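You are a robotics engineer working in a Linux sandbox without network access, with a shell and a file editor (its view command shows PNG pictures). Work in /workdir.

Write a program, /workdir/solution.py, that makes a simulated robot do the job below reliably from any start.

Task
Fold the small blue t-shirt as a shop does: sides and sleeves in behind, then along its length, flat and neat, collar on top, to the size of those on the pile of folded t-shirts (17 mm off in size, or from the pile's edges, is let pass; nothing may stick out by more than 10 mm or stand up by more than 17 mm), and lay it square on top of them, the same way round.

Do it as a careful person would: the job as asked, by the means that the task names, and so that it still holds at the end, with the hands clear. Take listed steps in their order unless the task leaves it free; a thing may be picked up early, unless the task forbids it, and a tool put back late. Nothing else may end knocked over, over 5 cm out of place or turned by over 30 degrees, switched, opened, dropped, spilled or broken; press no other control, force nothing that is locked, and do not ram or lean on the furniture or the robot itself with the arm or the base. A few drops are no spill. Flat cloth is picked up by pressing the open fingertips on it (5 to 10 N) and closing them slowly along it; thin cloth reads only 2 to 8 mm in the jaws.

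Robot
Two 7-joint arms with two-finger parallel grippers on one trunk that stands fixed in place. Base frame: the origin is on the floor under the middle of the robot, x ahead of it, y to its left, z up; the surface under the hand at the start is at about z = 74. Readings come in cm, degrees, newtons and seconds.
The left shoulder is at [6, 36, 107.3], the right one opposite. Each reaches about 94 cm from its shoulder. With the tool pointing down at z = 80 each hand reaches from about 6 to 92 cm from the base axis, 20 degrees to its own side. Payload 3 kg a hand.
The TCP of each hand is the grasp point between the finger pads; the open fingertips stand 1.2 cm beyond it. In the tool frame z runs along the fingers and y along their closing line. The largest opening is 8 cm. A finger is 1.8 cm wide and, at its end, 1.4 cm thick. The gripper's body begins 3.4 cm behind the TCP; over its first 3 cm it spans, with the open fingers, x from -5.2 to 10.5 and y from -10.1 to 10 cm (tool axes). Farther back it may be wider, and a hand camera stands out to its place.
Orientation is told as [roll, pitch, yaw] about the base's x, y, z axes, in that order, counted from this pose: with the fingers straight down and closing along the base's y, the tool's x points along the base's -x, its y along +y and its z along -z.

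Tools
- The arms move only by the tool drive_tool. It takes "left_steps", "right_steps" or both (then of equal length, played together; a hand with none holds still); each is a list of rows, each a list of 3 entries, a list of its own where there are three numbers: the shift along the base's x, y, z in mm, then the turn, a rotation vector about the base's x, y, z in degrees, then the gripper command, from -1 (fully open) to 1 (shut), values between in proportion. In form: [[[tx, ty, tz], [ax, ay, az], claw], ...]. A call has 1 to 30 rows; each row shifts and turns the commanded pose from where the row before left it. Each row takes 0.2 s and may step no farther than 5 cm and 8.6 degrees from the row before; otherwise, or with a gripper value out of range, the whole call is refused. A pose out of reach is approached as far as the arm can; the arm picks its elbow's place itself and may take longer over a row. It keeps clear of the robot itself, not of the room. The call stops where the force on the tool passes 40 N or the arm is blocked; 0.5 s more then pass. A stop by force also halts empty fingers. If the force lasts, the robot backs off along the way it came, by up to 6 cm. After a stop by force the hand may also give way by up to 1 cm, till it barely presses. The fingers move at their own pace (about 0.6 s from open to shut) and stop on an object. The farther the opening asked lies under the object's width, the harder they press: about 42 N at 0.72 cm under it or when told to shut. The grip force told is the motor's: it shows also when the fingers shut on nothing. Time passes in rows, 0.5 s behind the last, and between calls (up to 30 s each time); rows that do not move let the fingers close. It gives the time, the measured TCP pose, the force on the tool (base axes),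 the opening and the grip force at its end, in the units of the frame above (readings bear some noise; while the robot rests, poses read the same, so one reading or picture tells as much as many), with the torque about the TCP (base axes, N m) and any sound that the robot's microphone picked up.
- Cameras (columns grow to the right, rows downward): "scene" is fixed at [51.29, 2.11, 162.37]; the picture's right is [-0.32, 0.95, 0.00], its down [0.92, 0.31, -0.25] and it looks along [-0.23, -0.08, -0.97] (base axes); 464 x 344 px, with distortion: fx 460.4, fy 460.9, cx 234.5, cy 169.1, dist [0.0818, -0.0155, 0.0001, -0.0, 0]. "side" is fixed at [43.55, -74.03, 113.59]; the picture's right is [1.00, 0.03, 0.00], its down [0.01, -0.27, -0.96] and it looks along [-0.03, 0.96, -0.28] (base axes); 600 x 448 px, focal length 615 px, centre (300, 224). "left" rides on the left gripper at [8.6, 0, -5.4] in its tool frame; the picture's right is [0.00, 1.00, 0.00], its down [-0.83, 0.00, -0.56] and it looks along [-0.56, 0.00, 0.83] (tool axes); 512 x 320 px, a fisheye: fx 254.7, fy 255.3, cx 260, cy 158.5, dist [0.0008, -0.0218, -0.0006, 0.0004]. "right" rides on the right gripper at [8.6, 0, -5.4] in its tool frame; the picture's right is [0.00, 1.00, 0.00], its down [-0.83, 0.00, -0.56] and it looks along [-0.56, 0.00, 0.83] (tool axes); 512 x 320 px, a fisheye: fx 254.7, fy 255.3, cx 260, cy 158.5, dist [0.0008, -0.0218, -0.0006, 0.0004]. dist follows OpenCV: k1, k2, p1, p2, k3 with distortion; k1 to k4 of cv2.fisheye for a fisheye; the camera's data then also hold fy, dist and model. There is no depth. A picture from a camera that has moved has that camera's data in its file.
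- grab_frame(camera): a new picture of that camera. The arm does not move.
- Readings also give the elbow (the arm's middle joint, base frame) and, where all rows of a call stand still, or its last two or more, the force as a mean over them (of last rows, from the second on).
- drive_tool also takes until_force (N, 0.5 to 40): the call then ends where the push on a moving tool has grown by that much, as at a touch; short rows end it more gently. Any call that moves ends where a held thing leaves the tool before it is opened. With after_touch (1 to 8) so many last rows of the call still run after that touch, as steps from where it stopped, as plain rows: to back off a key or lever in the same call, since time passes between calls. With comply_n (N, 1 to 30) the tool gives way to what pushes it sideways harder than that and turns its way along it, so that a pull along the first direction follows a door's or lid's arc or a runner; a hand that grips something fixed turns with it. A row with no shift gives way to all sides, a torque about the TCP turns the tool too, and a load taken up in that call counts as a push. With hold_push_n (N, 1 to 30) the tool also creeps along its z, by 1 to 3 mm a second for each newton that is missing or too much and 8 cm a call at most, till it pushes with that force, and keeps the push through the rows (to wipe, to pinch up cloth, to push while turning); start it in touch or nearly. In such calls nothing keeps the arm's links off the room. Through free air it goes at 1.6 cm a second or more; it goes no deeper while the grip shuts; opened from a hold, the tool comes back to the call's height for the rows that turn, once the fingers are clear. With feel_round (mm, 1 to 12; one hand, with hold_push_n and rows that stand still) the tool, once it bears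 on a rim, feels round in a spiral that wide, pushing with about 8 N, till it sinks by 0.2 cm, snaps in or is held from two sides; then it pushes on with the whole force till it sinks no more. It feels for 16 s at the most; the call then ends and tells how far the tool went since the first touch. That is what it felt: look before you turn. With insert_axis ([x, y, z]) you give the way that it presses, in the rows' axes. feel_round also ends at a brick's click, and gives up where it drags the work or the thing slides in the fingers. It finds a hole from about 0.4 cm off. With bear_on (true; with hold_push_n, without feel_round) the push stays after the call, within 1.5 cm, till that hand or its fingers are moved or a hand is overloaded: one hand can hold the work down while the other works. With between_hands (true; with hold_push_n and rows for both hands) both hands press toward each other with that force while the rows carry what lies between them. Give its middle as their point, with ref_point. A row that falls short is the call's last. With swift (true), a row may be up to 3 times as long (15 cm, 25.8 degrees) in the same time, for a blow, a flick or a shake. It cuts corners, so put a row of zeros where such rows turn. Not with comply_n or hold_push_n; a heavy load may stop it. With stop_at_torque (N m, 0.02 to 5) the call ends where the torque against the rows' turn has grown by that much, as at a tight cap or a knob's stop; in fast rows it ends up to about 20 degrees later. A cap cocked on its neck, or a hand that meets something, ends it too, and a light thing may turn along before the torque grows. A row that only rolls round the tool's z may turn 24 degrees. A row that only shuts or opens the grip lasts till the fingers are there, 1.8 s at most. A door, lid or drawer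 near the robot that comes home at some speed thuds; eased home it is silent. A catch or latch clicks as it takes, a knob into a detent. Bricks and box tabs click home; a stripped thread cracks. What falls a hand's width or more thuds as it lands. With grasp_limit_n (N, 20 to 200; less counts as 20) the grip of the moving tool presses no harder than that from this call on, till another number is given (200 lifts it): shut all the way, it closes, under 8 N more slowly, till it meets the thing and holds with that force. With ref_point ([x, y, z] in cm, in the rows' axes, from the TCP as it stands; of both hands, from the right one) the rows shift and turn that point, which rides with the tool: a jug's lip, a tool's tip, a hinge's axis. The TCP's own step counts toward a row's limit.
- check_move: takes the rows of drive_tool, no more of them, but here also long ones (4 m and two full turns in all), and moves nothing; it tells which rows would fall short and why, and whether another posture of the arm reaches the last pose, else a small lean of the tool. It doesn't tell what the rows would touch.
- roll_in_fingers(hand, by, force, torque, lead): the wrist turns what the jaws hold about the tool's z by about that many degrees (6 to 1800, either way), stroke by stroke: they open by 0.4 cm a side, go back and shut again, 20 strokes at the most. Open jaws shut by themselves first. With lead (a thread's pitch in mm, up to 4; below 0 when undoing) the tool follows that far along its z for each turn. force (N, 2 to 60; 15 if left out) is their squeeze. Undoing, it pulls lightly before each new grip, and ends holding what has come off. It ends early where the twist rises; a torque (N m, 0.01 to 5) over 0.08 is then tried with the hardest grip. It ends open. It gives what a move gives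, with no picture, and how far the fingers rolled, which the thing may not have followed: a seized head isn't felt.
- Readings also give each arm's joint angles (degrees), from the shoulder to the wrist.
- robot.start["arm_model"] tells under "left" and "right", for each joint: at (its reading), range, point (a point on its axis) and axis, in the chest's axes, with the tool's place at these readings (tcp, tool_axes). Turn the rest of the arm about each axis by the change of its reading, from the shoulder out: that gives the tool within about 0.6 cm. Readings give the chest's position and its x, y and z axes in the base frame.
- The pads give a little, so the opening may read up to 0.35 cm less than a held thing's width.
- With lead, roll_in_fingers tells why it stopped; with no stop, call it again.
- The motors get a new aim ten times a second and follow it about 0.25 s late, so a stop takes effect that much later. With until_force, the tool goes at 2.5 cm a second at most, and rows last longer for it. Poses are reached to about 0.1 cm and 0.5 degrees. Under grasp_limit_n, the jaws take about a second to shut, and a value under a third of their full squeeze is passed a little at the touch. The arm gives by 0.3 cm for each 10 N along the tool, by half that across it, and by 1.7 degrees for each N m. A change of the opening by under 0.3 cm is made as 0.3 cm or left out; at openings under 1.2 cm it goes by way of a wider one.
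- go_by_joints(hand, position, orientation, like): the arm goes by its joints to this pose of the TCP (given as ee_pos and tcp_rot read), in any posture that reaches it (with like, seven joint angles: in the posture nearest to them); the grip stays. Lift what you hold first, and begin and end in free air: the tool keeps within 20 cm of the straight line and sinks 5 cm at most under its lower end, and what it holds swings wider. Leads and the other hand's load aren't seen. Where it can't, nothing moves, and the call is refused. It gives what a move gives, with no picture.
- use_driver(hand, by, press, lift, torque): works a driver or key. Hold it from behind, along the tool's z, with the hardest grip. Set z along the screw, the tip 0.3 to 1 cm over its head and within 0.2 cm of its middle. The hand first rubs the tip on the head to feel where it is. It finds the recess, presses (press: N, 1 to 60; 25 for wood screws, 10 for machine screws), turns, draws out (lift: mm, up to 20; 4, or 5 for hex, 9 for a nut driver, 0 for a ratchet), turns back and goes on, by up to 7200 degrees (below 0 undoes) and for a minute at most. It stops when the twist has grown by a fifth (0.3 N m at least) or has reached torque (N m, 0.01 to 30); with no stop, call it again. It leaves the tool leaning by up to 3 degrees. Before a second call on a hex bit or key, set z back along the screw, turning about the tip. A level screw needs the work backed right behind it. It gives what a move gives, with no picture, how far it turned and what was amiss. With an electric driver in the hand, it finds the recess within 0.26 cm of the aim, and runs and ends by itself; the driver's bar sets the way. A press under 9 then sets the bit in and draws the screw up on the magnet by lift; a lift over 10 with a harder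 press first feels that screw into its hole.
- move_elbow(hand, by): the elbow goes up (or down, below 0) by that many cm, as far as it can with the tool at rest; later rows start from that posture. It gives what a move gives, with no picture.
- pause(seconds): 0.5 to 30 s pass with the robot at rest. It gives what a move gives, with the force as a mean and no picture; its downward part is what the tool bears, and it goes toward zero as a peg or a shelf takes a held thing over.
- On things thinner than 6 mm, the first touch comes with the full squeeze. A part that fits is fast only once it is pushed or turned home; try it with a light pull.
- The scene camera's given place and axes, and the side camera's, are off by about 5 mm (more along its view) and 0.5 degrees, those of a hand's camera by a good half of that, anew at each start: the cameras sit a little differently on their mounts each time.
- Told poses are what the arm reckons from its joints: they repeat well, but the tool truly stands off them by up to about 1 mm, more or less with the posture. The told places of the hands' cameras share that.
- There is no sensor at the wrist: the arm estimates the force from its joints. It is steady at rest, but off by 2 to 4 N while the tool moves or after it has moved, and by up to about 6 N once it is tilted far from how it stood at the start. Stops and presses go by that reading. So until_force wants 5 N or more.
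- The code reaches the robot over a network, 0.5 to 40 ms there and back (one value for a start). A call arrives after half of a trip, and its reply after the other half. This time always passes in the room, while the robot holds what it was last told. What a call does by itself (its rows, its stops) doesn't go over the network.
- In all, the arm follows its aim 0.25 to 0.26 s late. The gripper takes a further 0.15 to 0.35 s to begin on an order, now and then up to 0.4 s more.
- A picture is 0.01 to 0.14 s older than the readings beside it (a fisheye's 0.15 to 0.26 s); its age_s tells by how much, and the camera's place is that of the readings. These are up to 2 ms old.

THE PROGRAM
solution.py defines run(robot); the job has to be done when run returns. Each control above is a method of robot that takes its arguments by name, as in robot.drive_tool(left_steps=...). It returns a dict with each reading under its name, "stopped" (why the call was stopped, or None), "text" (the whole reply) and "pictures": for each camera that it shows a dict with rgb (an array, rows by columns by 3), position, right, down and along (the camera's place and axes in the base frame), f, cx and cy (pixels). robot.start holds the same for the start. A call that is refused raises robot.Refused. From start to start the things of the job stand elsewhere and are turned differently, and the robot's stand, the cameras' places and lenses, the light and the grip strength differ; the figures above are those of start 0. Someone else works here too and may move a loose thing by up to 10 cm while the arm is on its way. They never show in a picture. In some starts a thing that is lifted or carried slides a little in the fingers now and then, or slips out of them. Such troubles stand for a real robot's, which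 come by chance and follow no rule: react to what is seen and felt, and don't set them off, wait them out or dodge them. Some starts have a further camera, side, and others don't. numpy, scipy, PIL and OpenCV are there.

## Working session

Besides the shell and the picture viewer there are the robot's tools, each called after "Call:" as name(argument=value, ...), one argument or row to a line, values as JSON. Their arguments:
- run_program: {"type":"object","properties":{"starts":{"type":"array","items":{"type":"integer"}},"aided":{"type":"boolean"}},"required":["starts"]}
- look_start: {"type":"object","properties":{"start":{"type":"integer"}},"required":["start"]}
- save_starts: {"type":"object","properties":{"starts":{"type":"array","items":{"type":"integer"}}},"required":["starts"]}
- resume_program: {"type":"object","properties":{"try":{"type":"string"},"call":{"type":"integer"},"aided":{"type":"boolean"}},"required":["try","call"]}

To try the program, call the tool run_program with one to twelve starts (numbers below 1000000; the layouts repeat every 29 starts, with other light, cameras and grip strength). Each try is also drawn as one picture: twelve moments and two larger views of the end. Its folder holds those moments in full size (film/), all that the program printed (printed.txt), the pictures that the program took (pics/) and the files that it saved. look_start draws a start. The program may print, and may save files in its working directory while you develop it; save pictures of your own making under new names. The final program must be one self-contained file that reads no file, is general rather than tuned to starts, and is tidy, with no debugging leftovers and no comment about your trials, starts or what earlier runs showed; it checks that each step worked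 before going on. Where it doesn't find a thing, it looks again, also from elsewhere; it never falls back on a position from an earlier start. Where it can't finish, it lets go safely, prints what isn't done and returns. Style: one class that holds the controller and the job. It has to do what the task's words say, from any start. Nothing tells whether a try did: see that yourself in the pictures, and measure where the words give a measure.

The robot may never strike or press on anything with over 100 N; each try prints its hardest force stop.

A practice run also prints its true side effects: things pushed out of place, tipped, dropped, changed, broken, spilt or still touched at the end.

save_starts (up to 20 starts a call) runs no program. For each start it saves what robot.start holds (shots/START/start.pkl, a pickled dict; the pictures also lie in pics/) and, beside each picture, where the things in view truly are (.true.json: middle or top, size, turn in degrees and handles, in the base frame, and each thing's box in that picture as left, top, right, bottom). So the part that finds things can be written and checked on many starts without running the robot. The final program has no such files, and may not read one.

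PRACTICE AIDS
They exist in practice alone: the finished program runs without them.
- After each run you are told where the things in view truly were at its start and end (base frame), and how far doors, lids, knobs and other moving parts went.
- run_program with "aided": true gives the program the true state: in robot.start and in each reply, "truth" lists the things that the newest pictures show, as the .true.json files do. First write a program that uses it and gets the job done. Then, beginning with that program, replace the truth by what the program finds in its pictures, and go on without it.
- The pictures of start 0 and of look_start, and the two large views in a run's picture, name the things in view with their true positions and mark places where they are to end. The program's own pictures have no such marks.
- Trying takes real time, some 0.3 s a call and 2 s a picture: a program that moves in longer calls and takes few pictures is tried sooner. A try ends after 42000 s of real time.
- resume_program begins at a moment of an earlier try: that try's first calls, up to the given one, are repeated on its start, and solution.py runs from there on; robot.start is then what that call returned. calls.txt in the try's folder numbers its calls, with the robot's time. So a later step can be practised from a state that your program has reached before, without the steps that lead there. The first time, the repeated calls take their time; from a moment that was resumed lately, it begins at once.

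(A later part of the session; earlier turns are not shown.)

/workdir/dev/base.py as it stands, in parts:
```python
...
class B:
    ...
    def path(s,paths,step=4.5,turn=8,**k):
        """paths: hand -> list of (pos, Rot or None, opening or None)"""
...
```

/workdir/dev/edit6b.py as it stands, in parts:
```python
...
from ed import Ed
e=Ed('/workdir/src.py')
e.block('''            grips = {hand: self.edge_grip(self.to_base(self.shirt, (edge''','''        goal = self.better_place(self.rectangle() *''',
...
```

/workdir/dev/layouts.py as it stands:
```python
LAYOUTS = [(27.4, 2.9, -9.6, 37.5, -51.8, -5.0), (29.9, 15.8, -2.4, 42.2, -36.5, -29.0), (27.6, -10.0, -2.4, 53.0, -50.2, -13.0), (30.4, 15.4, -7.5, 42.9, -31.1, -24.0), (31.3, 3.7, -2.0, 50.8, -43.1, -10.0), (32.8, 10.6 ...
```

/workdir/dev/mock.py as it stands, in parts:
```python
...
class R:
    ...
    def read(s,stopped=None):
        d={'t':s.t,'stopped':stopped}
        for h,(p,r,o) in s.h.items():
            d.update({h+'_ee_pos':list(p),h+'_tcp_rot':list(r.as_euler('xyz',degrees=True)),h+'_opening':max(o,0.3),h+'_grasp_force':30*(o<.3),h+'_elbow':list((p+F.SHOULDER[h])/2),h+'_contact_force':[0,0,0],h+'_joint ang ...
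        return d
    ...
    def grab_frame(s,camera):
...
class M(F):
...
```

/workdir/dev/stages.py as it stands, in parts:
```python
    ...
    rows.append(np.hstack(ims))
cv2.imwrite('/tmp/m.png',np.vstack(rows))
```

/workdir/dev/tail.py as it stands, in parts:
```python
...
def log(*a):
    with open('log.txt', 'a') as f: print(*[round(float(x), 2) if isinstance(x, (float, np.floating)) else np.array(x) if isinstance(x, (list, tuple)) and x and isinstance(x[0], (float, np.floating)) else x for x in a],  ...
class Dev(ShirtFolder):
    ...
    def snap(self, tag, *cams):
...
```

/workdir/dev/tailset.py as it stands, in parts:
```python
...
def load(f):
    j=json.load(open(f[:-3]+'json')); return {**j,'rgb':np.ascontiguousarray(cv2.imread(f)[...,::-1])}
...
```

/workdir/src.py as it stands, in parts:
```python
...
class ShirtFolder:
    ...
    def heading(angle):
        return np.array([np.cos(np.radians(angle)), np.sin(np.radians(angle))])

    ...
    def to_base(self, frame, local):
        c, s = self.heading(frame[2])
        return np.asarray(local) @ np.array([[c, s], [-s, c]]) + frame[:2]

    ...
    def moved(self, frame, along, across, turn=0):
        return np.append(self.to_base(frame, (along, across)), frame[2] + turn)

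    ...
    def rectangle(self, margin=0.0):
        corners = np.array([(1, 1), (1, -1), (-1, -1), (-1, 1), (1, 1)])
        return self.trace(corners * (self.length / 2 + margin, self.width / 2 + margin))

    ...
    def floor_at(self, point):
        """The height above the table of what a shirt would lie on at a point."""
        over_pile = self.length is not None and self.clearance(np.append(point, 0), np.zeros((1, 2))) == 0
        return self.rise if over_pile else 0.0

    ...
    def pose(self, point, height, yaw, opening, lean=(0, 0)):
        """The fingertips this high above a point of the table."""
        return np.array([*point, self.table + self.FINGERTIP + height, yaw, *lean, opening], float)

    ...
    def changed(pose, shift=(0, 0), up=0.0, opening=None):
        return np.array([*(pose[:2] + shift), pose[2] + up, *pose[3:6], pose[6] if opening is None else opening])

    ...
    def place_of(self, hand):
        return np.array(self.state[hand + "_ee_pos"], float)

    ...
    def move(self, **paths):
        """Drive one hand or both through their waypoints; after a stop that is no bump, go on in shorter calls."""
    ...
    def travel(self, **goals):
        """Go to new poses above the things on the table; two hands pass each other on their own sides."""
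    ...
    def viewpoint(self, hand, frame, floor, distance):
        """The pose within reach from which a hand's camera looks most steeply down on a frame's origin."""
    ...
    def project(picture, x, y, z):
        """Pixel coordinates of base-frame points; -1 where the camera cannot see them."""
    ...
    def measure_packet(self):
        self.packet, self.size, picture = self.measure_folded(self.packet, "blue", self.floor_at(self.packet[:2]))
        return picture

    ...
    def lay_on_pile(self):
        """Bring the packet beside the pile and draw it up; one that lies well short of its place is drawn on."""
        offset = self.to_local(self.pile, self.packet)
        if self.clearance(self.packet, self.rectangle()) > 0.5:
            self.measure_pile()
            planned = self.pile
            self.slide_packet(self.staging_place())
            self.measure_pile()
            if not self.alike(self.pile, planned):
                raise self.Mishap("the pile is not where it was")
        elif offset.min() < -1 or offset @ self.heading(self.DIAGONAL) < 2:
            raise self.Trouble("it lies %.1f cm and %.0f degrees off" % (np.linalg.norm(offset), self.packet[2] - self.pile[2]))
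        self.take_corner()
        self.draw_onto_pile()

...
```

```bash
cd /workdir && cat dev/mockdev.py | head -30; cat > dev/x12.py <<'EOF'

VARIANTS = {}
def top(d):
    r = d.robot.grab_frame(camera='right')
    for t in r.get('truth') or []:
        if 'blue t' in t['name']: return t['top_z'] - 78.2, t['centre']
    return None, None
def stereo(d, tag):
    for k, across in enumerate((-4, 0, 4)):
        d.travel(right=d.viewpoint('right', d.moved(d.packet, 0, across), d.rise + 2, 25)); d.snap(tag, 'right')
def run(robot):
    d = Dev(robot)
    try:
        d.run()
        if d.packet is not None and d.floor_at(d.packet[:2]):
            stereo(d, 'before'); log('PAT start', *top(d), d.packet, d.rise, d.table)
            first = True
            for h in (1.2, 0.7):
                for along in (0, 3.6, 7.2, -3.6, -7.2):
                    for across in (-2.3, 2.3):
                        down = d.pose(d.to_base(d.packet, (along, across)), d.rise + h, d.packet[2], 8.0)
                        if first: d.travel(right=d.changed(down, up=5)); first = False
                        d.move(right=[d.changed(down, up=up) for up in (3.6, 1.2, 0.2, 0)])
                        f = d.state['right_contact_force'][2]; z = d.place_of('right')[2] - 79.4
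                        d.move(right=[d.changed(down, up=3.6)])
                        log('PAT', h, along, across, 'F', f, 'z', z, 'top', *top(d))
                if h > 1: stereo(d, 'middle'); first = True
            stereo(d, 'after'); d.measure_packet(); log('PAT end', *top(d))
    except Exception as e: log('EXC', traceback.format_exc(limit=-4)); print('EXC', repr(e)[:150])
EOF
python3 - <<'EOF'
s=open('/workdir/src.py').read()
s=s.replace("offset @ self.heading(self.DIAGONAL) < 2:","offset @ self.heading(self.DIAGONAL) < 1.1:")
open('/workdir/src.py','w').write(s)
EOF
cat src.py dev/tail.py dev/x12.py > solution.py; cat dev/mock.py | head -70
```

```text
import sys, os; os.makedirs('/tmp/t_start94',exist_ok=True); os.chdir('/tmp/t_start94'); os.system('rm -f *')
text=open('/workdir/dev/mock.py').read().split("V=len(sys.argv)")[0]
exec(text.replace("import src,","import solution as src,").replace("class M(F)","class M(src.Dev)"))
V=1; r=R(7); M(r).run()
print(''.join(l for l in open('log.txt') if not l.startswith('  ')))
# offline dry run with synthetic pictures and perfect arms: catches exceptions, prints plans, reach and hand distances
import sys; sys.path[:0]=['/workdir','/workdir/dev']
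import src, time, pickle, cv2, numpy as np, traceback
from scipy.spatial.transform import Rotation as Ro
exec(open('/workdir/dev/layouts.py').read())
FRONT=[20,20,20,20,25,30,20,30,30,20,20,20,20,20,25,25,20,20,30,35,20,25,25,20,20,20,25,30,20]
np.set_printoptions(precision=1,suppress=True,linewidth=200)
F=src.ShirtFolder
def tb(f,l):
    c,s=np.cos(np.radians(f[2])),np.sin(np.radians(f[2])); return np.asarray(l)@np.array([[c,s],[-s,c]])+f[:2]
def tl(f,p):
    c,s=np.cos(np.radians(f[2])),np.sin(np.radians(f[2])); return (p-f[:2])@np.array([[c,-s],[s,c]])
def inpoly(loc,poly):
    m=np.zeros((1200,1200),'u1'); cv2.fillPoly(m,[np.round(poly[:,::-1]*10+600).astype('i4')],1)
    i=np.clip(np.round(loc*10+600),0,1199).astype(int); return m[i[...,0],i[...,1]]>0
OUT=np.vstack([F.HALF_OUTLINE,F.HALF_OUTLINE[::-1]*(1,-1)])
def pk(l,w):
    h=np.array([(-l/2,0),(-l/2,w/2),(l/2-2,w/2),(l/2-1.4,7),(l/2,5.4),(l/2-1.6,0)]); return np.vstack([h,h[::-1]*(1,-1)])
def arm(h,p,r):
    S=F.SHOULDER[h]; o=(p-S)*(1,1,0); o/=np.linalg.norm(o); top=p+r.apply((0,0,20.7)); W=top-8.8*o; d=min(np.linalg.norm(W-S),71.9); u=(W-S)/np.linalg.norm(W-S)
    a=(32.7**2-39.3**2+d*d)/(2*d); v=np.array([0,0,1.])-u[2]*u; v/=np.linalg.norm(v); E=S+a*u+np.sqrt(max(32.7**2-a*a,0))*v
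    return np.vstack([np.linspace(S,E,8),np.linspace(E,W,20),np.linspace(W,top,5),np.linspace(top,p+r.apply((0,0,6)),6)])
class Refused(Exception): pass
class R:
    Refused=Refused
    def __init__(s,n):
        s.n=n; s.calls=[]; s.real=pickle.load(open(f'/workdir/shots/{n}/start.pkl','rb')); s.t=0
        s.h={h:[np.array(s.real[h+'_ee_pos'],float),Ro.from_euler('xyz',s.real[h+'_tcp_rot'],degrees=True),8.0] for h in F.HANDS}
        s.shirt=np.array(LAYOUTS[n][:3]); s.pile=np.array(LAYOUTS[n][3:]); s.folded=set(); s.packet=None; s.floor=0
        s.start={**s.real}; s.far={h:(0,0) for h in F.HANDS}; s.near={h:(99,0) for h in F.HANDS}; s.gap=(99,0); s.tag=''; s.arms={}; s.rub=s.back=99
    def read(s,stopped=None):
        d={'t':s.t,'stopped':stopped}
        for h,(p,r,o) in s.h.items():
            d.update({h+'_ee_pos':list(p),h+'_tcp_rot':list(r.as_euler('xyz',degrees=True)),h+'_opening':max(o,0.3),h+'_grasp_force':30*(o<.3),h+'_elbow':list((p+F.SHOULDER[h])/2),h+'_contact_force':[0,0,0],h+'_joint angles':[0]*7})
        return d
    def drive_tool(s,left_steps=None,right_steps=None,until_force=None,**k):
        st={h:v for h,v in (('left',left_steps),('right',right_steps)) if v}
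        n=len(next(iter(st.values()))); assert 1<=n<=30 and all(len(v)==n for v in st.values())
        s.calls.append((s.tag,[]))
        for i in range(n):
            s.t+=.2
            for h,v in st.items():
                a,b,c=v[i]; assert np.linalg.norm(a)<=50 and np.linalg.norm(b)<=8.6 and -1<=c<=1,(a,b,c)
                s.h[h]=[s.h[h][0]+np.array(a)/10,Ro.from_rotvec(b,degrees=True)*s.h[h][1],4*(1-c)]
                p,r,_=s.h[h]; o=(p-F.SHOULDER[h])*(1,1,0); w=p+r.apply((0,0,20.7))-8.8*o/np.linalg.norm(o); d=np.linalg.norm(w-F.SHOULDER[h])
                s.far[h]=max(s.far[h],(round(d,1),s.tag),key=lambda x:x[0]); s.near[h]=min(s.near[h],(round(d,1),s.tag),key=lambda x:x[0])
                if until_force:
                    z=75.54+3.7*(np.abs(tl(s.pile,p[:2]))<(11,9)).all()
                    if p[2]<z: p[2]=z; s.t+=.5; return s.read('touch')
            s.calls[-1][1].append([np.r_[p,r.as_quat()] for p,r,_ in s.h.values()])
            pts=[np.array([p+r.apply((x,y,z)) for x in(-10.5,-5,0,5) for y in np.linspace(-10,10,5) for z in (3.4,10)]+[p]) for p,r,_ in s.h.values()]
            s.gap=min(s.gap,(round(np.linalg.norm(pts[0][:,None]-pts[1],axis=2).min(),1),s.tag),key=lambda x:x[0])
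            A=[arm(h,p,r) for h,(p,r,_) in s.h.items()]; g=np.linalg.norm(A[0][:,None]-A[1],axis=2).min(); s.arms[s.tag+str(len(s.folded))]=min(s.arms.get(s.tag+str(len(s.folded)),99),g)
        s.t+=.5
        if k.get('hold_push_n'):
            h=next(iter(st)); p=s.h[h][0]; p[2]=75.45+3.5*(np.abs(tl(s.pile,p[:2]))<(11,9)).all(); return {**s.read(),h+'_contact_force':[0,0,9]}
        return s.read()
    def move_elbow(s,**k): return s.read()
    def grab_frame(s,camera):
        if camera not in s.h or s.t==0: return {**s.read(),'pictures':{camera:s.real['pictures'][camera]}}
        p,r,_=s.h[camera]; T=lambda v:r.apply(np.array(v)*(-1,1,-1))
        pic=dict(position=p+T((8.6,0,-5.4)),right=T((0,1,0)),down=T((-.829,0,-.559)),along=T((-.559,0,.829)),f=255,cx=256,cy=160,model='fisheye',dist=[0]*4)
        u,v=np.meshgrid((np.arange(512)-256)/255,(np.arange(320)-160)/255); th=np.hypot(u,v)+1e-9
        ray=(np.sin(th)/th)[...,None]*(u[...,None]*pic['right']+v[...,None]*pic['down'])+np.cos(th)[...,None]*pic['along']
        hit=lambda z:pic['position'][:2]+ray[...,:2]*((z-pic['position'][2])/np.minimum(ray[...,2],-1e-3))[...,None]
        im=np.zeros((320,512,3),'u1')+(150,150,120); q=hit(74); fx=FRONT[s.n]
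        im[(q[...,0]>fx)&(q[...,0]<fx+75)&(q[...,1]<55)&(q[...,1]>getattr(s,'wall',57)-130)&~((q[...,0]>fx+66)&(q[...,1]<getattr(s,'wall',57)-105))]=(200,150,85)
        im[inpoly(tl(s.pile,hit(77.2)),pk(21.6,17.7))]=(190,70,65)
        if s.packet is None:
            l=tl(s.shirt,hit(74.3)); m=inpoly(l,OUT)
```

```bash
cd /workdir && python3 - <<'EOF'
text=open('/workdir/dev/mock.py').read().split("V=len(sys.argv)")[0]
import os,sys; os.makedirs('/tmp/t_start94',exist_ok=True); os.chdir('/tmp/t_start94'); os.system('rm -f *')
exec(text.replace("import src,","import solution as src,").replace("class M(F)","class M(src.Dev)"))
V=1; src.Dev=M; r=R(5); src.run(r)
print(''.join(l for l in open('log.txt') if l.startswith(('PAT','EXC','  File'))), r.t)
EOF
```

```text
    better 0 [32.8 10.5  2.6] 2.3 -> [32.8  6.   2.6] 0.0
    stage [66.1 -2.9 33. ] bend 15
    tail [24.5 -0.3] 0.8
    tail [19.5  1.3] 2.4
    tail [14.5 -1.7] -0.7
The shirt lies on the pile, folded to 22.6 by 18.9 cm; the pile measures 22.9 by 18.9 cm.
PAT start None None [ 51.  -31.2  18. ] 4.22 74.04
PAT 1.2 0 -2.3 F 0 z 1.26 top None None
PAT 1.2 0 2.3 F 0 z 1.26 top None None
PAT 1.2 3.6 -2.3 F 0 z 1.26 top None None
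PAT 1.2 3.6 2.3 F 0 z 1.26 top None None
PAT 1.2 7.2 -2.3 F 0 z 1.26 top None None
PAT 1.2 7.2 2.3 F 0 z 1.26 top None None
PAT 1.2 -3.6 -2.3 F 0 z 1.26 top None None
PAT 1.2 -3.6 2.3 F 0 z 1.26 top None None
PAT 1.2 -7.2 -2.3 F 0 z 1.26 top None None
PAT 1.2 -7.2 2.3 F 0 z 1.26 top None None
PAT 0.7 0 -2.3 F 0 z 0.76 top None None
PAT 0.7 0 2.3 F 0 z 0.76 top None None
PAT 0.7 3.6 -2.3 F 0 z 0.76 top None None
PAT 0.7 3.6 2.3 F 0 z 0.76 top None None
PAT 0.7 7.2 -2.3 F 0 z 0.76 top None None
PAT 0.7 7.2 2.3 F 0 z 0.76 top None None
PAT 0.7 -3.6 -2.3 F 0 z 0.76 top None None
PAT 0.7 -3.6 2.3 F 0 z 0.76 top None None
PAT 0.7 -7.2 -2.3 F 0 z 0.76 top None None
PAT 0.7 -7.2 2.3 F 0 z 0.76 top None None
PAT end None None
 189.99999999999898
```

Call:
run_program(
  starts=[552,553,554,556,557,558,559,560,561,566,568,575],
  aided=true,
)

```text
start 552: the program ran to its end; ended at 203 s after 130 calls; force stops 0; side effects: child tee is still touched; picture: runs/046_start552/film.png
truly, at the start (base frame, cm): small blue t-shirt middle [53.0, 14.8, 74.2], its own corners (two of the hem, then the upper outer ends) [[29.2, -0.9, 74.2], [30.6, 32.4, 74.2], [65.6, 39.5, 74.3], [63.4, -11.0, 74.3]], the middle of its top edge [73.3, 13.9, 74.2], 100% lying open; folded red t-shirt middle [42.2, -36.5, 77.1], turned -119.0 degrees; folded yellow t-shirt middle [42.0, -35.7, 75.0], turned -121.0 degrees
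truly, at the end (base frame, cm): small blue t-shirt middle [41.9, -36.1, 79.2], its own corners (two of the hem, then the upper outer ends) [[48.9, -38.4, 79.0], [47.2, -41.4, 79.0], [48.1, -34.4, 79.1], [44.1, -42.6, 79.7]], the middle of its top edge [52.8, -41.0, 78.3], 29% lying open; folded red t-shirt middle [42.2, -36.5, 77.1], turned -119.0 degrees; folded yellow t-shirt middle [42.0, -35.7, 75.0], turned -121.0 degrees
The shirt lies on the pile, folded to 22.9 by 18.9 cm; the pile measures 23.0 by 19.1 cm.
EXC Mishap('a hand fell short')

start 553: the program ran to its end; ended at 233 s after 183 calls; force stops 0; side effects: none; picture: runs/046_start553/film.png
truly, at the start (base frame, cm): small blue t-shirt middle [50.8, -10.9, 74.2], its own corners (two of the hem, then the upper outer ends) [[27.0, -26.6, 74.2], [28.3, 6.6, 74.2], [63.3, 13.8, 74.3], [61.3, -36.6, 74.3]], the middle of its top edge [71.1, -11.7, 74.2], 100% lying open; folded red t-shirt middle [53.0, -50.2, 77.1], turned -103.0 degrees; folded yellow t-shirt middle [52.8, -50.1, 75.0], turned -105.0 degrees
truly, at the end (base frame, cm): small blue t-shirt middle [52.6, -49.6, 79.2], its own corners (two of the hem, then the upper outer ends) [[60.4, -49.6, 79.1], [58.7, -52.9, 78.9], [58.3, -45.7, 79.1], [55.9, -56.0, 79.7]], the middle of its top edge [64.4, -52.0, 78.3], 29% lying open; folded red t-shirt middle [53.0, -50.2, 77.1], turned -103.0 degrees; folded yellow t-shirt middle [52.8, -50.0, 75.0], turned -105.0 degrees
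The shirt lies on the pile, folded to 22.6 by 18.2 cm; the pile measures 22.6 by 18.7 cm.

start 554: the program ran to its end; ended at 247 s after 181 calls; force stops 0; side effects: none; picture: runs/046_start554/film.png
truly, at the start (base frame, cm): small blue t-shirt middle [53.3, 12.4, 74.2], its own corners (two of the hem, then the upper outer ends) [[28.2, -1.1, 74.2], [32.5, 31.9, 74.2], [68.0, 35.9, 74.3], [61.2, -14.1, 74.2]], the middle of its top edge [73.4, 9.7, 74.2], 100% lying open; folded red t-shirt middle [42.9, -31.1, 77.1], turned -114.0 degrees; folded yellow t-shirt middle [42.7, -30.2, 75.0], turned -117.0 degrees
truly, at the end (base frame, cm): small blue t-shirt middle [42.1, -30.9, 79.2], its own corners (two of the hem, then the upper outer ends) [[50.3, -31.6, 79.0], [48.7, -34.8, 79.1], [48.5, -29.0, 79.1], [43.3, -36.6, 79.7]], the middle of its top edge [52.5, -36.4, 78.3], 30% lying open; folded red t-shirt middle [42.9, -31.1, 77.1], turned -114.0 degrees; folded yellow t-shirt middle [42.7, -30.2, 75.0], turned -117.0 degrees
The shirt lies on the pile, folded to 22.7 by 19.2 cm; the pile measures 22.9 by 19.0 cm.

start 556: the program ran to its end; ended at 228 s after 182 calls; force stops 0; side effects: none; picture: runs/046_start556/film.png
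truly, at the start (base frame, cm): small blue t-shirt middle [55.9, 11.6, 74.2], its own corners (two of the hem, then the upper outer ends) [[33.5, -6.1, 74.2], [32.0, 27.2, 74.2], [66.3, 37.3, 74.3], [68.5, -13.1, 74.3]], the middle of its top edge [76.2, 12.5, 74.2], 100% lying open; folded red t-shirt middle [51.0, -31.2, 77.1], turned -72.0 degrees; folded yellow t-shirt middle [50.8, -30.6, 75.0], turned -74.0 degrees
truly, at the end (base frame, cm): small blue t-shirt middle [50.6, -31.3, 79.2], its own corners (two of the hem, then the upper outer ends) [[58.0, -27.6, 79.2], [58.7, -30.2, 79.1], [54.0, -25.0, 79.1], [55.6, -35.6, 79.5]], the middle of its top edge [61.6, -27.6, 78.3], 28% lying open; folded red t-shirt middle [51.0, -31.2, 77.1], turned -72.0 degrees; folded yellow t-shirt middle [50.8, -30.6, 75.0], turned -74.0 degrees
The shirt lies on the pile, folded to 22.2 by 17.8 cm; the pile measures 22.5 by 18.7 cm.

start 557: the program ran to its end; ended at 230 s after 183 calls; force stops 0; side effects: none; picture: runs/046_start557/film.png
truly, at the start (base frame, cm): small blue t-shirt middle [52.9, 6.8, 74.2], its own corners (two of the hem, then the upper outer ends) [[26.4, -3.6, 74.2], [34.5, 28.7, 74.2], [70.2, 28.5, 74.3], [57.8, -20.5, 74.3]], the middle of its top edge [72.6, 1.8, 74.2], 100% lying open; folded red t-shirt middle [53.9, -33.4, 77.1], turned -62.0 degrees; folded yellow t-shirt middle [53.6, -33.5, 75.0], turned -65.0 degrees
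truly, at the end (base frame, cm): small blue t-shirt middle [53.2, -33.8, 79.2], its own corners (two of the hem, then the upper outer ends) [[59.0, -29.4, 79.0], [59.9, -32.9, 78.9], [55.6, -27.1, 79.1], [59.5, -35.8, 79.6]], the middle of its top edge [64.0, -27.7, 78.3], 30% lying open; folded red t-shirt middle [53.9, -33.4, 77.1], turned -62.0 degrees; folded yellow t-shirt middle [53.6, -33.5, 75.0], turned -65.0 degrees; box of laundry bluing middle [88.5, -46.0, 80.0], turned -85.0 degrees
The shirt lies on the pile, folded to 23.0 by 18.9 cm; the pile measures 22.9 by 19.0 cm.

start 558: the program ran to its end; ended at 233 s after 183 calls; force stops 0; side effects: none; picture: runs/046_start558/film.png
truly, at the start (base frame, cm): small blue t-shirt middle [60.2, 17.3, 74.2], its own corners (two of the hem, then the upper outer ends) [[40.9, -3.7, 74.2], [34.2, 28.9, 74.2], [66.3, 44.3, 74.3], [76.6, -5.1, 74.3]], the middle of its top edge [80.1, 21.4, 74.2], 100% lying open; folded red t-shirt middle [59.4, -35.4, 77.1], turned -121.0 degrees; folded yellow t-shirt middle [59.2, -34.6, 75.0], turned -124.0 degrees
truly, at the end (base frame, cm): small blue t-shirt middle [59.3, -35.0, 79.1], its own corners (two of the hem, then the upper outer ends) [[66.2, -36.4, 78.9], [63.5, -40.5, 79.0], [66.7, -33.8, 79.3], [61.5, -40.6, 79.5]], the middle of its top edge [70.3, -40.5, 77.3], 31% lying open; folded red t-shirt middle [59.4, -35.5, 77.1], turned -121.0 degrees; folded yellow t-shirt middle [59.2, -34.6, 75.0], turned -124.0 degrees
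The shirt lies on the pile, folded to 23.8 by 19.5 cm; the pile measures 23.5 by 19.5 cm.

start 559: the program ran to its end; ended at 229 s after 182 calls; force stops 0; side effects: none; picture: runs/046_start559/film.png
truly, at the start (base frame, cm): small blue t-shirt middle [57.5, -2.0, 74.2], its own corners (two of the hem, then the upper outer ends) [[33.9, -18.0, 74.2], [34.9, 15.3, 74.2], [69.7, 22.8, 74.3], [68.2, -27.6, 74.3]], the middle of its top edge [77.8, -2.6, 74.2], 100% lying open; folded red t-shirt middle [54.1, -39.0, 77.1], turned -64.0 degrees; folded yellow t-shirt middle [53.8, -39.0, 75.0], turned -67.0 degrees
truly, at the end (base frame, cm): small blue t-shirt middle [52.9, -39.3, 79.2], its own corners (two of the hem, then the upper outer ends) [[58.9, -34.8, 79.0], [59.8, -38.6, 79.0], [55.1, -33.0, 79.1], [59.2, -41.3, 79.6]], the middle of its top edge [63.1, -32.9, 78.3], 30% lying open; folded red t-shirt middle [54.1, -39.0, 77.1], turned -64.0 degrees; folded yellow t-shirt middle [53.8, -39.0, 75.0], turned -67.0 degrees
The shirt lies on the pile, folded to 23.3 by 19.2 cm; the pile measures 23.3 by 19.3 cm.

start 560: the program ran to its end; ended at 235 s after 182 calls; force stops 0; side effects: none; picture: runs/046_start560/film.png
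truly, at the start (base frame, cm): small blue t-shirt middle [48.6, -5.7, 74.2], its own corners (two of the hem, then the upper outer ends) [[27.7, -25.1, 74.2], [23.6, 7.9, 74.2], [56.9, 20.7, 74.3], [63.1, -29.4, 74.3]], the middle of its top edge [68.7, -3.2, 74.2], 100% lying open; folded red t-shirt middle [44.1, -41.2, 77.1], turned -95.0 degrees; folded yellow t-shirt middle [43.9, -41.3, 75.0], turned -97.0 degrees; box of laundry bluing middle [88.5, -56.0, 80.0], turned -85.0 degrees
truly, at the end (base frame, cm): small blue t-shirt middle [43.5, -41.3, 79.2], its own corners (two of the hem, then the upper outer ends) [[51.8, -39.7, 79.1], [51.3, -44.2, 79.0], [48.3, -36.7, 79.1], [46.1, -45.9, 79.4]], the middle of its top edge [55.0, -42.6, 78.3], 29% lying open; folded red t-shirt middle [44.1, -41.3, 77.1], turned -95.0 degrees; folded yellow t-shirt middle [44.0, -41.3, 75.0], turned -97.0 degrees
The shirt lies on the pile, folded to 22.6 by 19.1 cm; the pile measures 23.0 by 19.1 cm.

start 561: the program ran to its end; ended at 243 s after 167 calls; force stops 1, the hardest at 43 N; side effects: child tee is still touched; picture: runs/046_start561/film.png
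truly, at the start (base frame, cm): small blue t-shirt middle [52.2, 9.3, 74.2], its own corners (two of the hem, then the upper outer ends) [[29.6, -8.1, 74.2], [28.6, 25.2, 74.2], [62.9, 34.9, 74.3], [64.5, -15.6, 74.3]], the middle of its top edge [72.5, 9.9, 74.2], 100% lying open; folded red t-shirt middle [40.0, -41.6, 77.1], turned -91.0 degrees; folded yellow t-shirt middle [39.8, -41.5, 75.0], turned -94.0 degrees; box of laundry bluing middle [88.5, -46.0, 80.0], turned -85.0 degrees
truly, at the end (base frame, cm): small blue t-shirt middle [39.0, -42.4, 79.2], its own corners (two of the hem, then the upper outer ends) [[46.6, -41.5, 79.0], [46.1, -44.9, 79.0], [43.9, -37.7, 79.1], [42.6, -47.7, 79.5]], the middle of its top edge [50.4, -42.6, 78.3], 28% lying open; folded red t-shirt middle [40.2, -41.4, 77.1], turned -91.0 degrees; folded yellow t-shirt middle [40.0, -41.3, 75.0], turned -94.0 degrees
The shirt lies on the pile, folded to 22.3 by 18.4 cm; the pile measures 22.8 by 18.9 cm.
EXC Mishap('stopped in row 5 (right hand): the force on the tool passed its limit at 43 N (the readings are from after the stop); the commanded pose is no

start 566: the program ran to its end; ended at 221 s after 179 calls; force stops 0; side effects: none; picture: runs/046_start566/film.png
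truly, at the start (base frame, cm): small blue t-shirt middle [56.9, 0.7, 74.2], its own corners (two of the hem, then the upper outer ends) [[35.8, -18.4, 74.2], [32.0, 14.7, 74.2], [65.5, 27.1, 74.3], [71.2, -23.0, 74.3]], the middle of its top edge [77.1, 3.0, 74.2], 100% lying open; folded red t-shirt middle [44.4, -49.2, 77.1], turned -62.0 degrees; folded yellow t-shirt middle [44.0, -49.3, 75.0], turned -65.0 degrees
truly, at the end (base frame, cm): small blue t-shirt middle [44.3, -49.3, 79.2], its own corners (two of the hem, then the upper outer ends) [[51.4, -44.5, 79.2], [52.5, -47.3, 79.1], [45.8, -42.4, 79.2], [50.0, -52.0, 79.5]], the middle of its top edge [54.2, -43.9, 78.3], 28% lying open; folded red t-shirt middle [44.4, -49.2, 77.1], turned -62.0 degrees; folded yellow t-shirt middle [44.0, -49.3, 75.0], turned -65.0 degrees
The shirt lies on the pile, folded to 22.1 by 18.5 cm; the pile measures 22.9 by 19.0 cm.

start 568: the program ran to its end; ended at 225 s after 181 calls; force stops 0; side effects: none; picture: runs/046_start568/film.png
truly, at the start (base frame, cm): small blue t-shirt middle [49.4, -4.8, 74.2], its own corners (two of the hem, then the upper outer ends) [[26.8, -22.2, 74.2], [25.7, 11.1, 74.2], [60.1, 20.8, 74.3], [61.7, -29.6, 74.3]], the middle of its top edge [69.7, -4.1, 74.2], 100% lying open; folded red t-shirt middle [45.8, -50.6, 77.1], turned -113.0 degrees; folded yellow t-shirt middle [45.6, -49.7, 75.0], turned -116.0 degrees
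truly, at the end (base frame, cm): small blue t-shirt middle [44.9, -50.0, 79.1], its own corners (two of the hem, then the upper outer ends) [[53.0, -50.4, 79.0], [50.6, -54.0, 79.0], [51.8, -47.0, 79.1], [46.4, -55.2, 79.4]], the middle of its top edge [55.9, -55.4, 78.3], 30% lying open; folded red t-shirt middle [45.8, -50.6, 77.1], turned -113.0 degrees; folded yellow t-shirt middle [45.6, -49.7, 75.0], turned -116.0 degrees
The shirt lies on the pile, folded to 23.2 by 18.8 cm; the pile measures 23.0 by 19.0 cm.

start 575: the program ran to its end; ended at 214 s after 178 calls; force stops 0; side effects: none; picture: runs/046_start575/film.png
truly, at the start (base frame, cm): small blue t-shirt middle [43.3, 6.7, 74.2], its own corners (two of the hem, then the upper outer ends) [[20.2, -10.0, 74.2], [20.1, 23.3, 74.2], [54.7, 32.0, 74.3], [54.9, -18.5, 74.3]], the middle of its top edge [63.6, 6.7, 74.2], 100% lying open; folded red t-shirt middle [51.4, -38.6, 77.1], turned -56.0 degrees; folded yellow t-shirt middle [51.0, -38.7, 75.0], turned -59.0 degrees; box of laundry bluing middle [88.5, -46.0, 80.0], turned -85.0 degrees
truly, at the end (base frame, cm): small blue t-shirt middle [50.6, -39.1, 79.1], its own corners (two of the hem, then the upper outer ends) [[55.4, -32.3, 79.0], [58.8, -37.3, 79.0], [51.6, -33.7, 79.0], [56.7, -40.5, 79.5]], the middle of its top edge [60.8, -32.9, 78.3], 30% lying open; folded red t-shirt middle [51.4, -38.6, 77.1], turned -56.0 degrees; folded yellow t-shirt middle [51.0, -38.7, 75.0], turned -59.0 degrees
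The shirt lies on the pile, folded to 23.0 by 19.4 cm; the pile measures 23.1 by 19.2 cm.
```

```bash
cd /workdir && cp dev/src_v13.py solution.py && for d in runs/046_*; do echo -n "${d##*start} "; grep "^PAT" $d/log.txt | awk '$2=="start"{printf "start %s |",$3} $2!="start"&&$2!="end"{printf " %s",$10; if(NR==11) printf " |"} $2=="end"{printf " | end %s",$3}'; echo; done; echo forces; for d in runs/046_*; do echo -n "${d##*start} "; grep "^PAT" $d/log.txt | awk '$2!="start"&&$2!="end"{printf " %4.0f",$6; if(NR==11) printf " |"}'; echo; done; echo z;  for d in runs/046_*; do echo -n "${d##*start} "; grep "^PAT" $d/log.txt | awk '$2!="start"&&$2!="end"{printf " %4.1f",$8; if(NR==11) printf " |"}'; echo; done
```

```text
552 start 3.5 | 3.5 3.5 3.5 3.5 3.5 3.5
553 start 3.5 | 3.5 3.5 3.5 3.5 3.5 3.5 3.5 3.5 3.5 2.9 | 2.8 2.9 2.9 2.9 2.9 2.9 2.9 2.8 2.8 2.8 | end 2.8
554 start 3.3 | 3.3 3.4 3.4 3.4 3.4 3.4 3.4 3.2 3.2 3.0 | 3.0 3.1 3.1 3.1 3.1 3.1 3.1 3.1 3.1 2.8 | end 2.8
556 start 3.6 | 3.6 3.6 3.6 3.6 3.6 3.6 3.6 3.5 3.5 3.0 | 3.1 3.1 3.1 3.1 3.1 3.1 3.2 3.1 3.1 2.8 | end 2.8
557 start 3.2 | 3.2 3.1 3.1 3.1 3.1 3.1 3.1 3.1 3.0 2.7 | 2.7 2.7 2.7 2.7 2.7 2.7 2.7 2.7 2.7 2.5 | end 2.5
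558 start 3.0 | 3.0 2.8 2.8 2.9 2.9 2.9 2.9 2.7 2.7 2.8 | 2.8 2.8 2.8 2.8 2.8 2.8 2.8 2.6 2.6 2.7 | end 2.7
559 start 3.4 | 3.3 3.3 3.3 3.3 3.3 3.3 3.3 3.2 3.2 2.9 | 2.9 3.0 3.0 3.0 3.0 3.0 3.0 3.0 3.0 2.9 | end 2.9
560 start 3.1 | 3.1 2.9 2.9 2.9 2.9 2.9 2.9 2.7 2.7 2.7 | 2.7 2.7 2.7 2.7 2.7 2.7 2.7 2.6 2.6 2.6 | end 2.6
561 start 3.4 | 3.4 3.3 3.3 3.3 3.3 3.3 3.3 3.3 3.3 2.9 | 2.9 2.9 2.9 2.9 2.9 2.9 2.9 2.9
566 start 3.1 | 3.1 3.1 3.1 3.1 3.1 3.1 3.1 3.1 3.1 2.6 | 2.6 2.6 2.6 2.6 2.6 2.6 2.6 2.7 2.7 2.5 | end 2.5
568 start 3.0 | 3.0 2.8 2.8 2.8 2.8 2.8 2.8 2.6 2.6 2.6 | 2.6 2.6 2.6 2.6 2.6 2.7 2.6 2.5 2.5 2.5 | end 2.5
575 start 3.0 | 3.0 2.8 2.8 2.8 2.8 2.8 2.8 2.7 2.7 2.8 | 2.8 2.8 2.8 2.8 2.8 2.8 2.8 2.6 2.6 2.7 | end 2.7
forces
552     2    3    3    3    2    1
553     2    5    2    2    0    0    2    2    1    0 |    8   11    8   11    6    6    9   11    7    6
554     4    5    3    4    3    4    3    5    3    2 |   11   15    9   15    9   11   12   12   10   11
556     3    5    3    4    2    2    4    4    5    4 |   10   12   10   12    8   10   12   12   12   12
557     2    2    2    1    1   -1    1    1    0   -0 |   11    8    9    9    7    5    8    7    8    5
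558     2    4    1    3    2    1    2    4    4    2 |   10    9   10   11    7    6    8    8    9    8
559     4    4    3    4    2    1    3    2    2    3 |   10   10   11    8    5    5    9    9    7    6
560     4    1    3    2   -0    0    2    1    1    1 |   10   12   10   10    7    8   10   10    6    7
561     4    6    4    4    2    1    2    4    4    2 |   21   15   14   17   10   10   16   22
566     5    6    4    5    3    3    4    4    3    4 |   13   15   13   14   10   11   13   14   11   13
568     4    6    3    6    2    4    5    5    3    3 |   13   16   11   15    8    8   12   13   15   16
575     2    3    4    4    3    2    3    2    4    4 |   12   13   12   13    9    9   11   12    9   14
z
552   1.2  1.2  1.2  1.2  1.2  1.2
553   1.2  1.2  1.1  1.2  1.1  1.1  1.1  1.2  1.1  1.1 |  0.9  1.0  0.9  0.9  0.8  0.8  0.8  0.9  0.8  0.8
554   1.2  1.2  1.1  1.2  1.2  1.2  1.2  1.1  1.2  1.2 |  0.8  0.9  0.9  0.9  0.8  0.9  0.7  0.9  0.8  0.8
556   1.1  1.1  1.0  1.1  1.0  1.0  1.0  1.1  1.0  1.0 |  0.8  0.9  0.8  0.9  0.8  0.8  0.8  0.8  0.7  0.8
557   1.1  1.1  1.1  1.2  1.1  1.0  1.1  1.1  1.0  1.0 |  0.9  0.9  0.9  0.8  0.7  0.7  0.8  0.8  0.8  0.7
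558   1.1  1.2  1.1  1.2  1.1  1.1  1.1  1.1  1.1  1.1 |  0.8  0.9  0.9  0.9  0.8  0.8  0.8  0.8  0.8  0.8
559   1.2  1.1  1.1  1.2  1.1  1.1  1.1  1.2  1.1  1.1 |  0.9  0.9  0.9  0.9  0.7  0.8  0.9  0.8  0.8  0.8
560   1.1  1.1  1.1  1.1  1.1  1.2  1.2  1.1  1.2  1.1 |  0.9  0.9  0.8  0.9  0.8  0.9  0.8  0.8  0.8  0.8
561   1.1  1.1  1.1  1.1  1.1  1.1  1.1  1.1  1.2  1.3 |  0.8  0.9  0.8  0.8  0.8  0.8  0.8  0.8
566   1.1  1.2  1.1  1.2  1.1  1.2  1.1  1.2  1.2  1.1 |  0.9  0.9  0.9  0.9  0.9  0.9  0.9  0.8  0.8  0.8
568   1.0  1.1  1.1  1.1  1.0  1.0  1.0  1.1  1.0  1.1 |  0.8  0.9  0.8  0.9  0.8  0.8  0.8  0.8  0.7  0.8
575   1.0  1.0  1.0  1.0  0.9  0.9  0.9  1.0  0.9  0.9 |  0.8  0.8  0.8  0.8  0.8  0.7  0.7  0.8  0.7  0.7
```

```bash
cd /workdir && for n in 552 561; do echo $n; grep -v "^    J" runs/046_start$n/log.txt | tail -14 | cut -c1-220; done; grep -h "^PAT start" runs/046_*/log.txt; for d in runs/046_*; do echo -n "${d##*start}: "; grep -E "Tblue" $d/log.txt | sed -E 's/.*Tblue \[ *([-0-9.]+) +([-0-9.]+) +([-0-9.]+) *\].*top ([0-9.]+).*/\3 \4/' | awk '{f=($1>78.5&&$2<83)?78.2:74; if($2-f<6) printf " %.1f",$2-f}'; echo; done
```

```text
552
  t=201.7 a hand fell short |r [37.71, -36.84, 81.32] err[0. 0. 0.] F[2.6, 0.4, 0.1] o7.98 g0
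STOP {'right': array([ 37.73, -36.96,  84.18, -28.01,   0.  ,   0.  ,   8.  ])} a hand fell short f reach, approached as far as the arm can: row 1 (row 1: the arm would meet the robot's body; short by 2.9 cm and 2.0 degr
  t=202.4 a hand fell short |r [37.73, -36.84, 81.32] err[0. 0. 0.] F[2.7, 0.4, 0.2] o7.98 g0
STOP {'right': array([ 37.73, -36.96,  84.18, -28.01,   0.  ,   0.  ,   8.  ])} a hand fell short f reach, approached as far as the arm can: row 1 (row 1: the arm would meet the robot's body; short by 2.9 cm and 1.0 degr
  t=203.1 a hand fell short |r [37.73, -36.84, 81.32] err[0. 0. 0.] F[2.7, 0.4, 0.2] o7.98 g0
STOP {'right': array([ 37.73, -36.96,  84.18, -28.01,   0.  ,   0.  ,   8.  ])} a hand fell short  reach, approached as far as the arm can: row 1 (row 1: the arm would meet the robot's body; short by 2.9 cm and 1.0 degre
EXC Traceback (most recent call last):
  File "solution.py", line 1055, in run
    d.move(right=[d.changed(down, up=3.6)])
    ~~~~~~^^^^^^^^^^^^^^^^^^^^^^^^^^^^^^^^^
  File "solution.py", line 245, in move
    raise self.Mishap(stopped)
<run_path>.ShirtFolder.Mishap: a hand fell short

561
PAT 0.7 -3.6 -2.3 F 16.3 z 0.75 top 2.9 [ 39.3 -41.1  79.2]
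  t=239.9  |r [36.37, -39.0, 80.19] err[0.24 0.05 0.09] F[-3.8, 2.7, 21.7] o7.92 g0
  t=240.9  |r [36.37, -39.04, 83.57] err[ 0.19  0.02 -0.16] F[1.0, -0.8, -1.2] o7.95 g0
PAT 0.7 -3.6 2.3 F 21.7 z 0.79 top 2.9 [ 39.3 -41.1  79.2]
  t=243.0 stopped in row 5 (right hand): the force on the tool passed its limit at 43 N (the readings are from after the stop); the commanded pose is now the measured one |r [33.05, -44.32, 80.36] err[0. 0. 0.] F[1.4, 0.
STOP {'right': array([ 32.46, -43.66,  80.03,   0.33,   0.  ,   0.  ,   8.  ])} stopped in row 5 (right hand): the force on the tool passed its limit at 43 N (the readings are from after the stop); the commanded pose is 
EXC Traceback (most recent call last):
  File "solution.py", line 1053, in run
    d.move(right=[d.changed(down, up=up) for up in (3.6, 1.2, 0.2, 0)])
    ~~~~~~^^^^^^^^^^^^^^^^^^^^^^^^^^^^^^^^^^^^^^^^^^^^^^^^^^^^^^^^^^^^^
  File "solution.py", line 245, in move
    raise self.Mishap(stopped)
<run_path>.ShirtFolder.Mishap: stopped in row 5 (right hand): the force on the tool passed its limit at 43 N (the readings are from after the stop); the commanded pose is now the measured one

PAT start 3.5 [ 41.8 -36.1  79.3] [ 41.98 -36.62 -28.01] 4.17 74.01
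PAT start 3.5 [ 52.5 -49.6  79.4] [ 53.4  -50.   -11.16] 4.22 74.02
PAT start 3.3 [ 42.1 -30.8  79.4] [ 42.53 -31.47 -23.71] 4.17 74.0
PAT start 3.6 [ 50.5 -31.3  79.3] [ 51.02 -31.41  17.13] 4.07 74.02
PAT start 3.2 [ 53.1 -33.9  79.3] [ 54.07 -33.33  28.65] 4.07 74.01
PAT start 3.0 [ 59.2 -35.   79.2] [ 59.53 -35.55 -27.86] 4.09 74.01
PAT start 3.4 [ 52.9 -39.4  79.3] [ 53.86 -38.94  28.79] 4.1 74.02
PAT start 3.1 [ 43.5 -41.4  79.3] [ 43.89 -41.72  -6.13] 4.07 74.05
PAT start 3.4 [ 39.3 -41.1  79.3] [ 39.65 -41.32   0.33] 4.1 74.03
PAT start 3.1 [ 44.3 -49.4  79.3] [ 45.22 -49.26  27.75] 4.17 73.96
PAT start 3.0 [ 44.8 -50.   79.3] [ 45.75 -50.7  -23.54] 4.06 74.03
PAT start 3.0 [ 50.6 -39.1  79.3] [ 51.08 -39.02  34.43] 4.03 74.02
552:  0.8 0.8 0.8 0.8 0.7 0.7 0.7 0.7 2.1 2.1 2.3 2.3 4.0 4.0 4.0 4.0 4.0 4.0 3.5
553:  0.8 0.8 0.8 0.8 0.8 0.7 0.7 0.7 2.4 2.4 2.6 2.5 3.7 3.7 3.7 3.7 3.7 3.7 3.5 2.8
554:  1.0 1.0 1.0 1.0 0.9 0.9 0.9 2.2 2.2 2.4 2.2 3.7 3.7 3.5 3.6 3.6 3.6 3.3 2.8
556:  0.8 0.8 0.8 0.8 0.7 0.7 0.7 0.7 2.1 2.1 2.2 2.2 3.6 3.6 3.6 3.6 3.6 3.6 3.6 2.8
557:  0.8 0.8 0.8 0.8 0.7 0.7 0.7 0.7 2.1 2.1 2.2 2.2 3.5 3.5 3.4 3.4 3.4 3.4 3.2 2.5
558:  0.8 0.8 0.8 0.8 0.7 0.7 0.7 0.7 2.0 2.0 2.4 2.4 3.0 3.0 3.0 3.0 3.0 3.0 3.0 2.7
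559:  0.8 0.8 0.8 0.8 0.7 0.7 0.7 0.7 2.4 2.4 2.4 2.4 3.4 3.4 3.3 3.3 3.3 3.3 3.4 2.9
560:  0.8 0.8 0.8 0.8 0.8 0.7 0.7 0.7 2.0 2.0 2.0 2.0 3.2 3.2 3.1 3.1 3.1 3.1 3.1 2.6
561:  0.8 0.8 0.8 0.8 0.8 0.7 0.7 0.7 2.7 2.7 2.5 2.2 3.6 3.6 3.6 3.6 3.6 3.6 3.4
566:  0.8 0.8 0.8 0.8 0.8 0.8 0.8 0.8 2.0 2.0 2.2 2.2 3.1 3.1 3.1 3.1 3.1 3.1 3.1 2.5
568:  0.8 0.8 0.8 0.8 0.7 0.7 0.7 2.1 2.1 2.3 2.2 3.0 3.0 2.9 2.9 2.9 2.9 3.0 2.5
575:  0.8 0.8 0.8 0.8 0.8 0.8 0.8 2.1 2.1 2.2 2.2 3.7 3.7 3.6 3.6 3.6 3.6 3.0 2.7
```

```bash
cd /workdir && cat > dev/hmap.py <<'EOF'
# plane-sweep height maps of the packet on the pile from three right pictures
import sys,glob,pickle,cv2,numpy as np
sys.path[:0]=['/workdir']
import src
exec(open('/workdir/dev/layouts.py').read())
F=src.ShirtFolder.__new__(src.ShirtFolder); S=8
def hmap(d,tag):
    n=int(d.split('start')[-1]); fr=np.array(LAYOUTS[n%29][3:])
    ps=[pickle.load(open(f,'rb')) for f in sorted(glob.glob(f'{d}/*{tag}_right.pkl'))]
    if len(ps)<3: return np.zeros((28*S,24*S,3),'u1')
    a,b=np.meshgrid(np.arange(14,-14,-1/S),np.arange(12,-12,-1/S),indexing='ij'); c,s=F.heading(fr[2])
    X,Y=(fr[0]+c*a-s*b).astype('f4'),(fr[1]+s*a+c*b).astype('f4')
    G=[]
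    for p in ps:
        g=np.log(p['rgb'].astype('f4').mean(2)+10); g=cv2.GaussianBlur(g,(0,0),.7)-cv2.GaussianBlur(g,(0,0),4); G.append(np.clip(g,-.04,.04))
    zs=np.arange(0,4.6,.1); C=[]
    for z in zs:
        w=[cv2.remap(g,*F.project(p,X,Y,np.float32(78.2+z)),cv2.INTER_LINEAR) for g,p in zip(G,ps)]
        bl=lambda x:cv2.GaussianBlur(x,(0,0),.8*S)
        C.append(sum(bl(w[i]*w[j])/np.sqrt(bl(w[i]**2)*bl(w[j]**2)+1e-12) for i,j in((0,1),(1,2),(0,2))))
    H=zs[np.argmax(cv2.GaussianBlur(np.array(C).transpose(1,2,0),(0,0),2),2)]
    im=cv2.applyColorMap(np.clip((H-1)/3*255,0,255).astype('u1'),cv2.COLORMAP_JET)
    rgb=cv2.remap(ps[1]['rgb'],*F.project(ps[1],X,Y,np.float32(80)),cv2.INTER_LINEAR).astype(int)
    im[(rgb[...,2]<rgb[...,0])&(np.maximum(np.abs(a)-9,np.abs(b)-7.5)>0)]=0
    cv2.rectangle(im,(int((12-9.45)*S),int((14-11.45)*S)),(int((12+9.45)*S),int((14+11.45)*S)),(255,255,255),1)
    cv2.circle(im,(int((12-7)*S),int((14+7.2)*S)),3,(255,255,255),1)
    cv2.putText(im,f'{n} {tag}',(3,12),0,.45,(255,255,255),1); return im
ds=sys.argv[1:]
cv2.imwrite('/tmp/m.png',np.vstack([np.hstack([hmap(d,t) for d in ds]) for t in('before','middle','after')]))
EOF
rm -f /tmp/m.png; python3 dev/hmap.py runs/046_start{552,553,554,556,557,559,561,568}
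```

```text
(no output)
```

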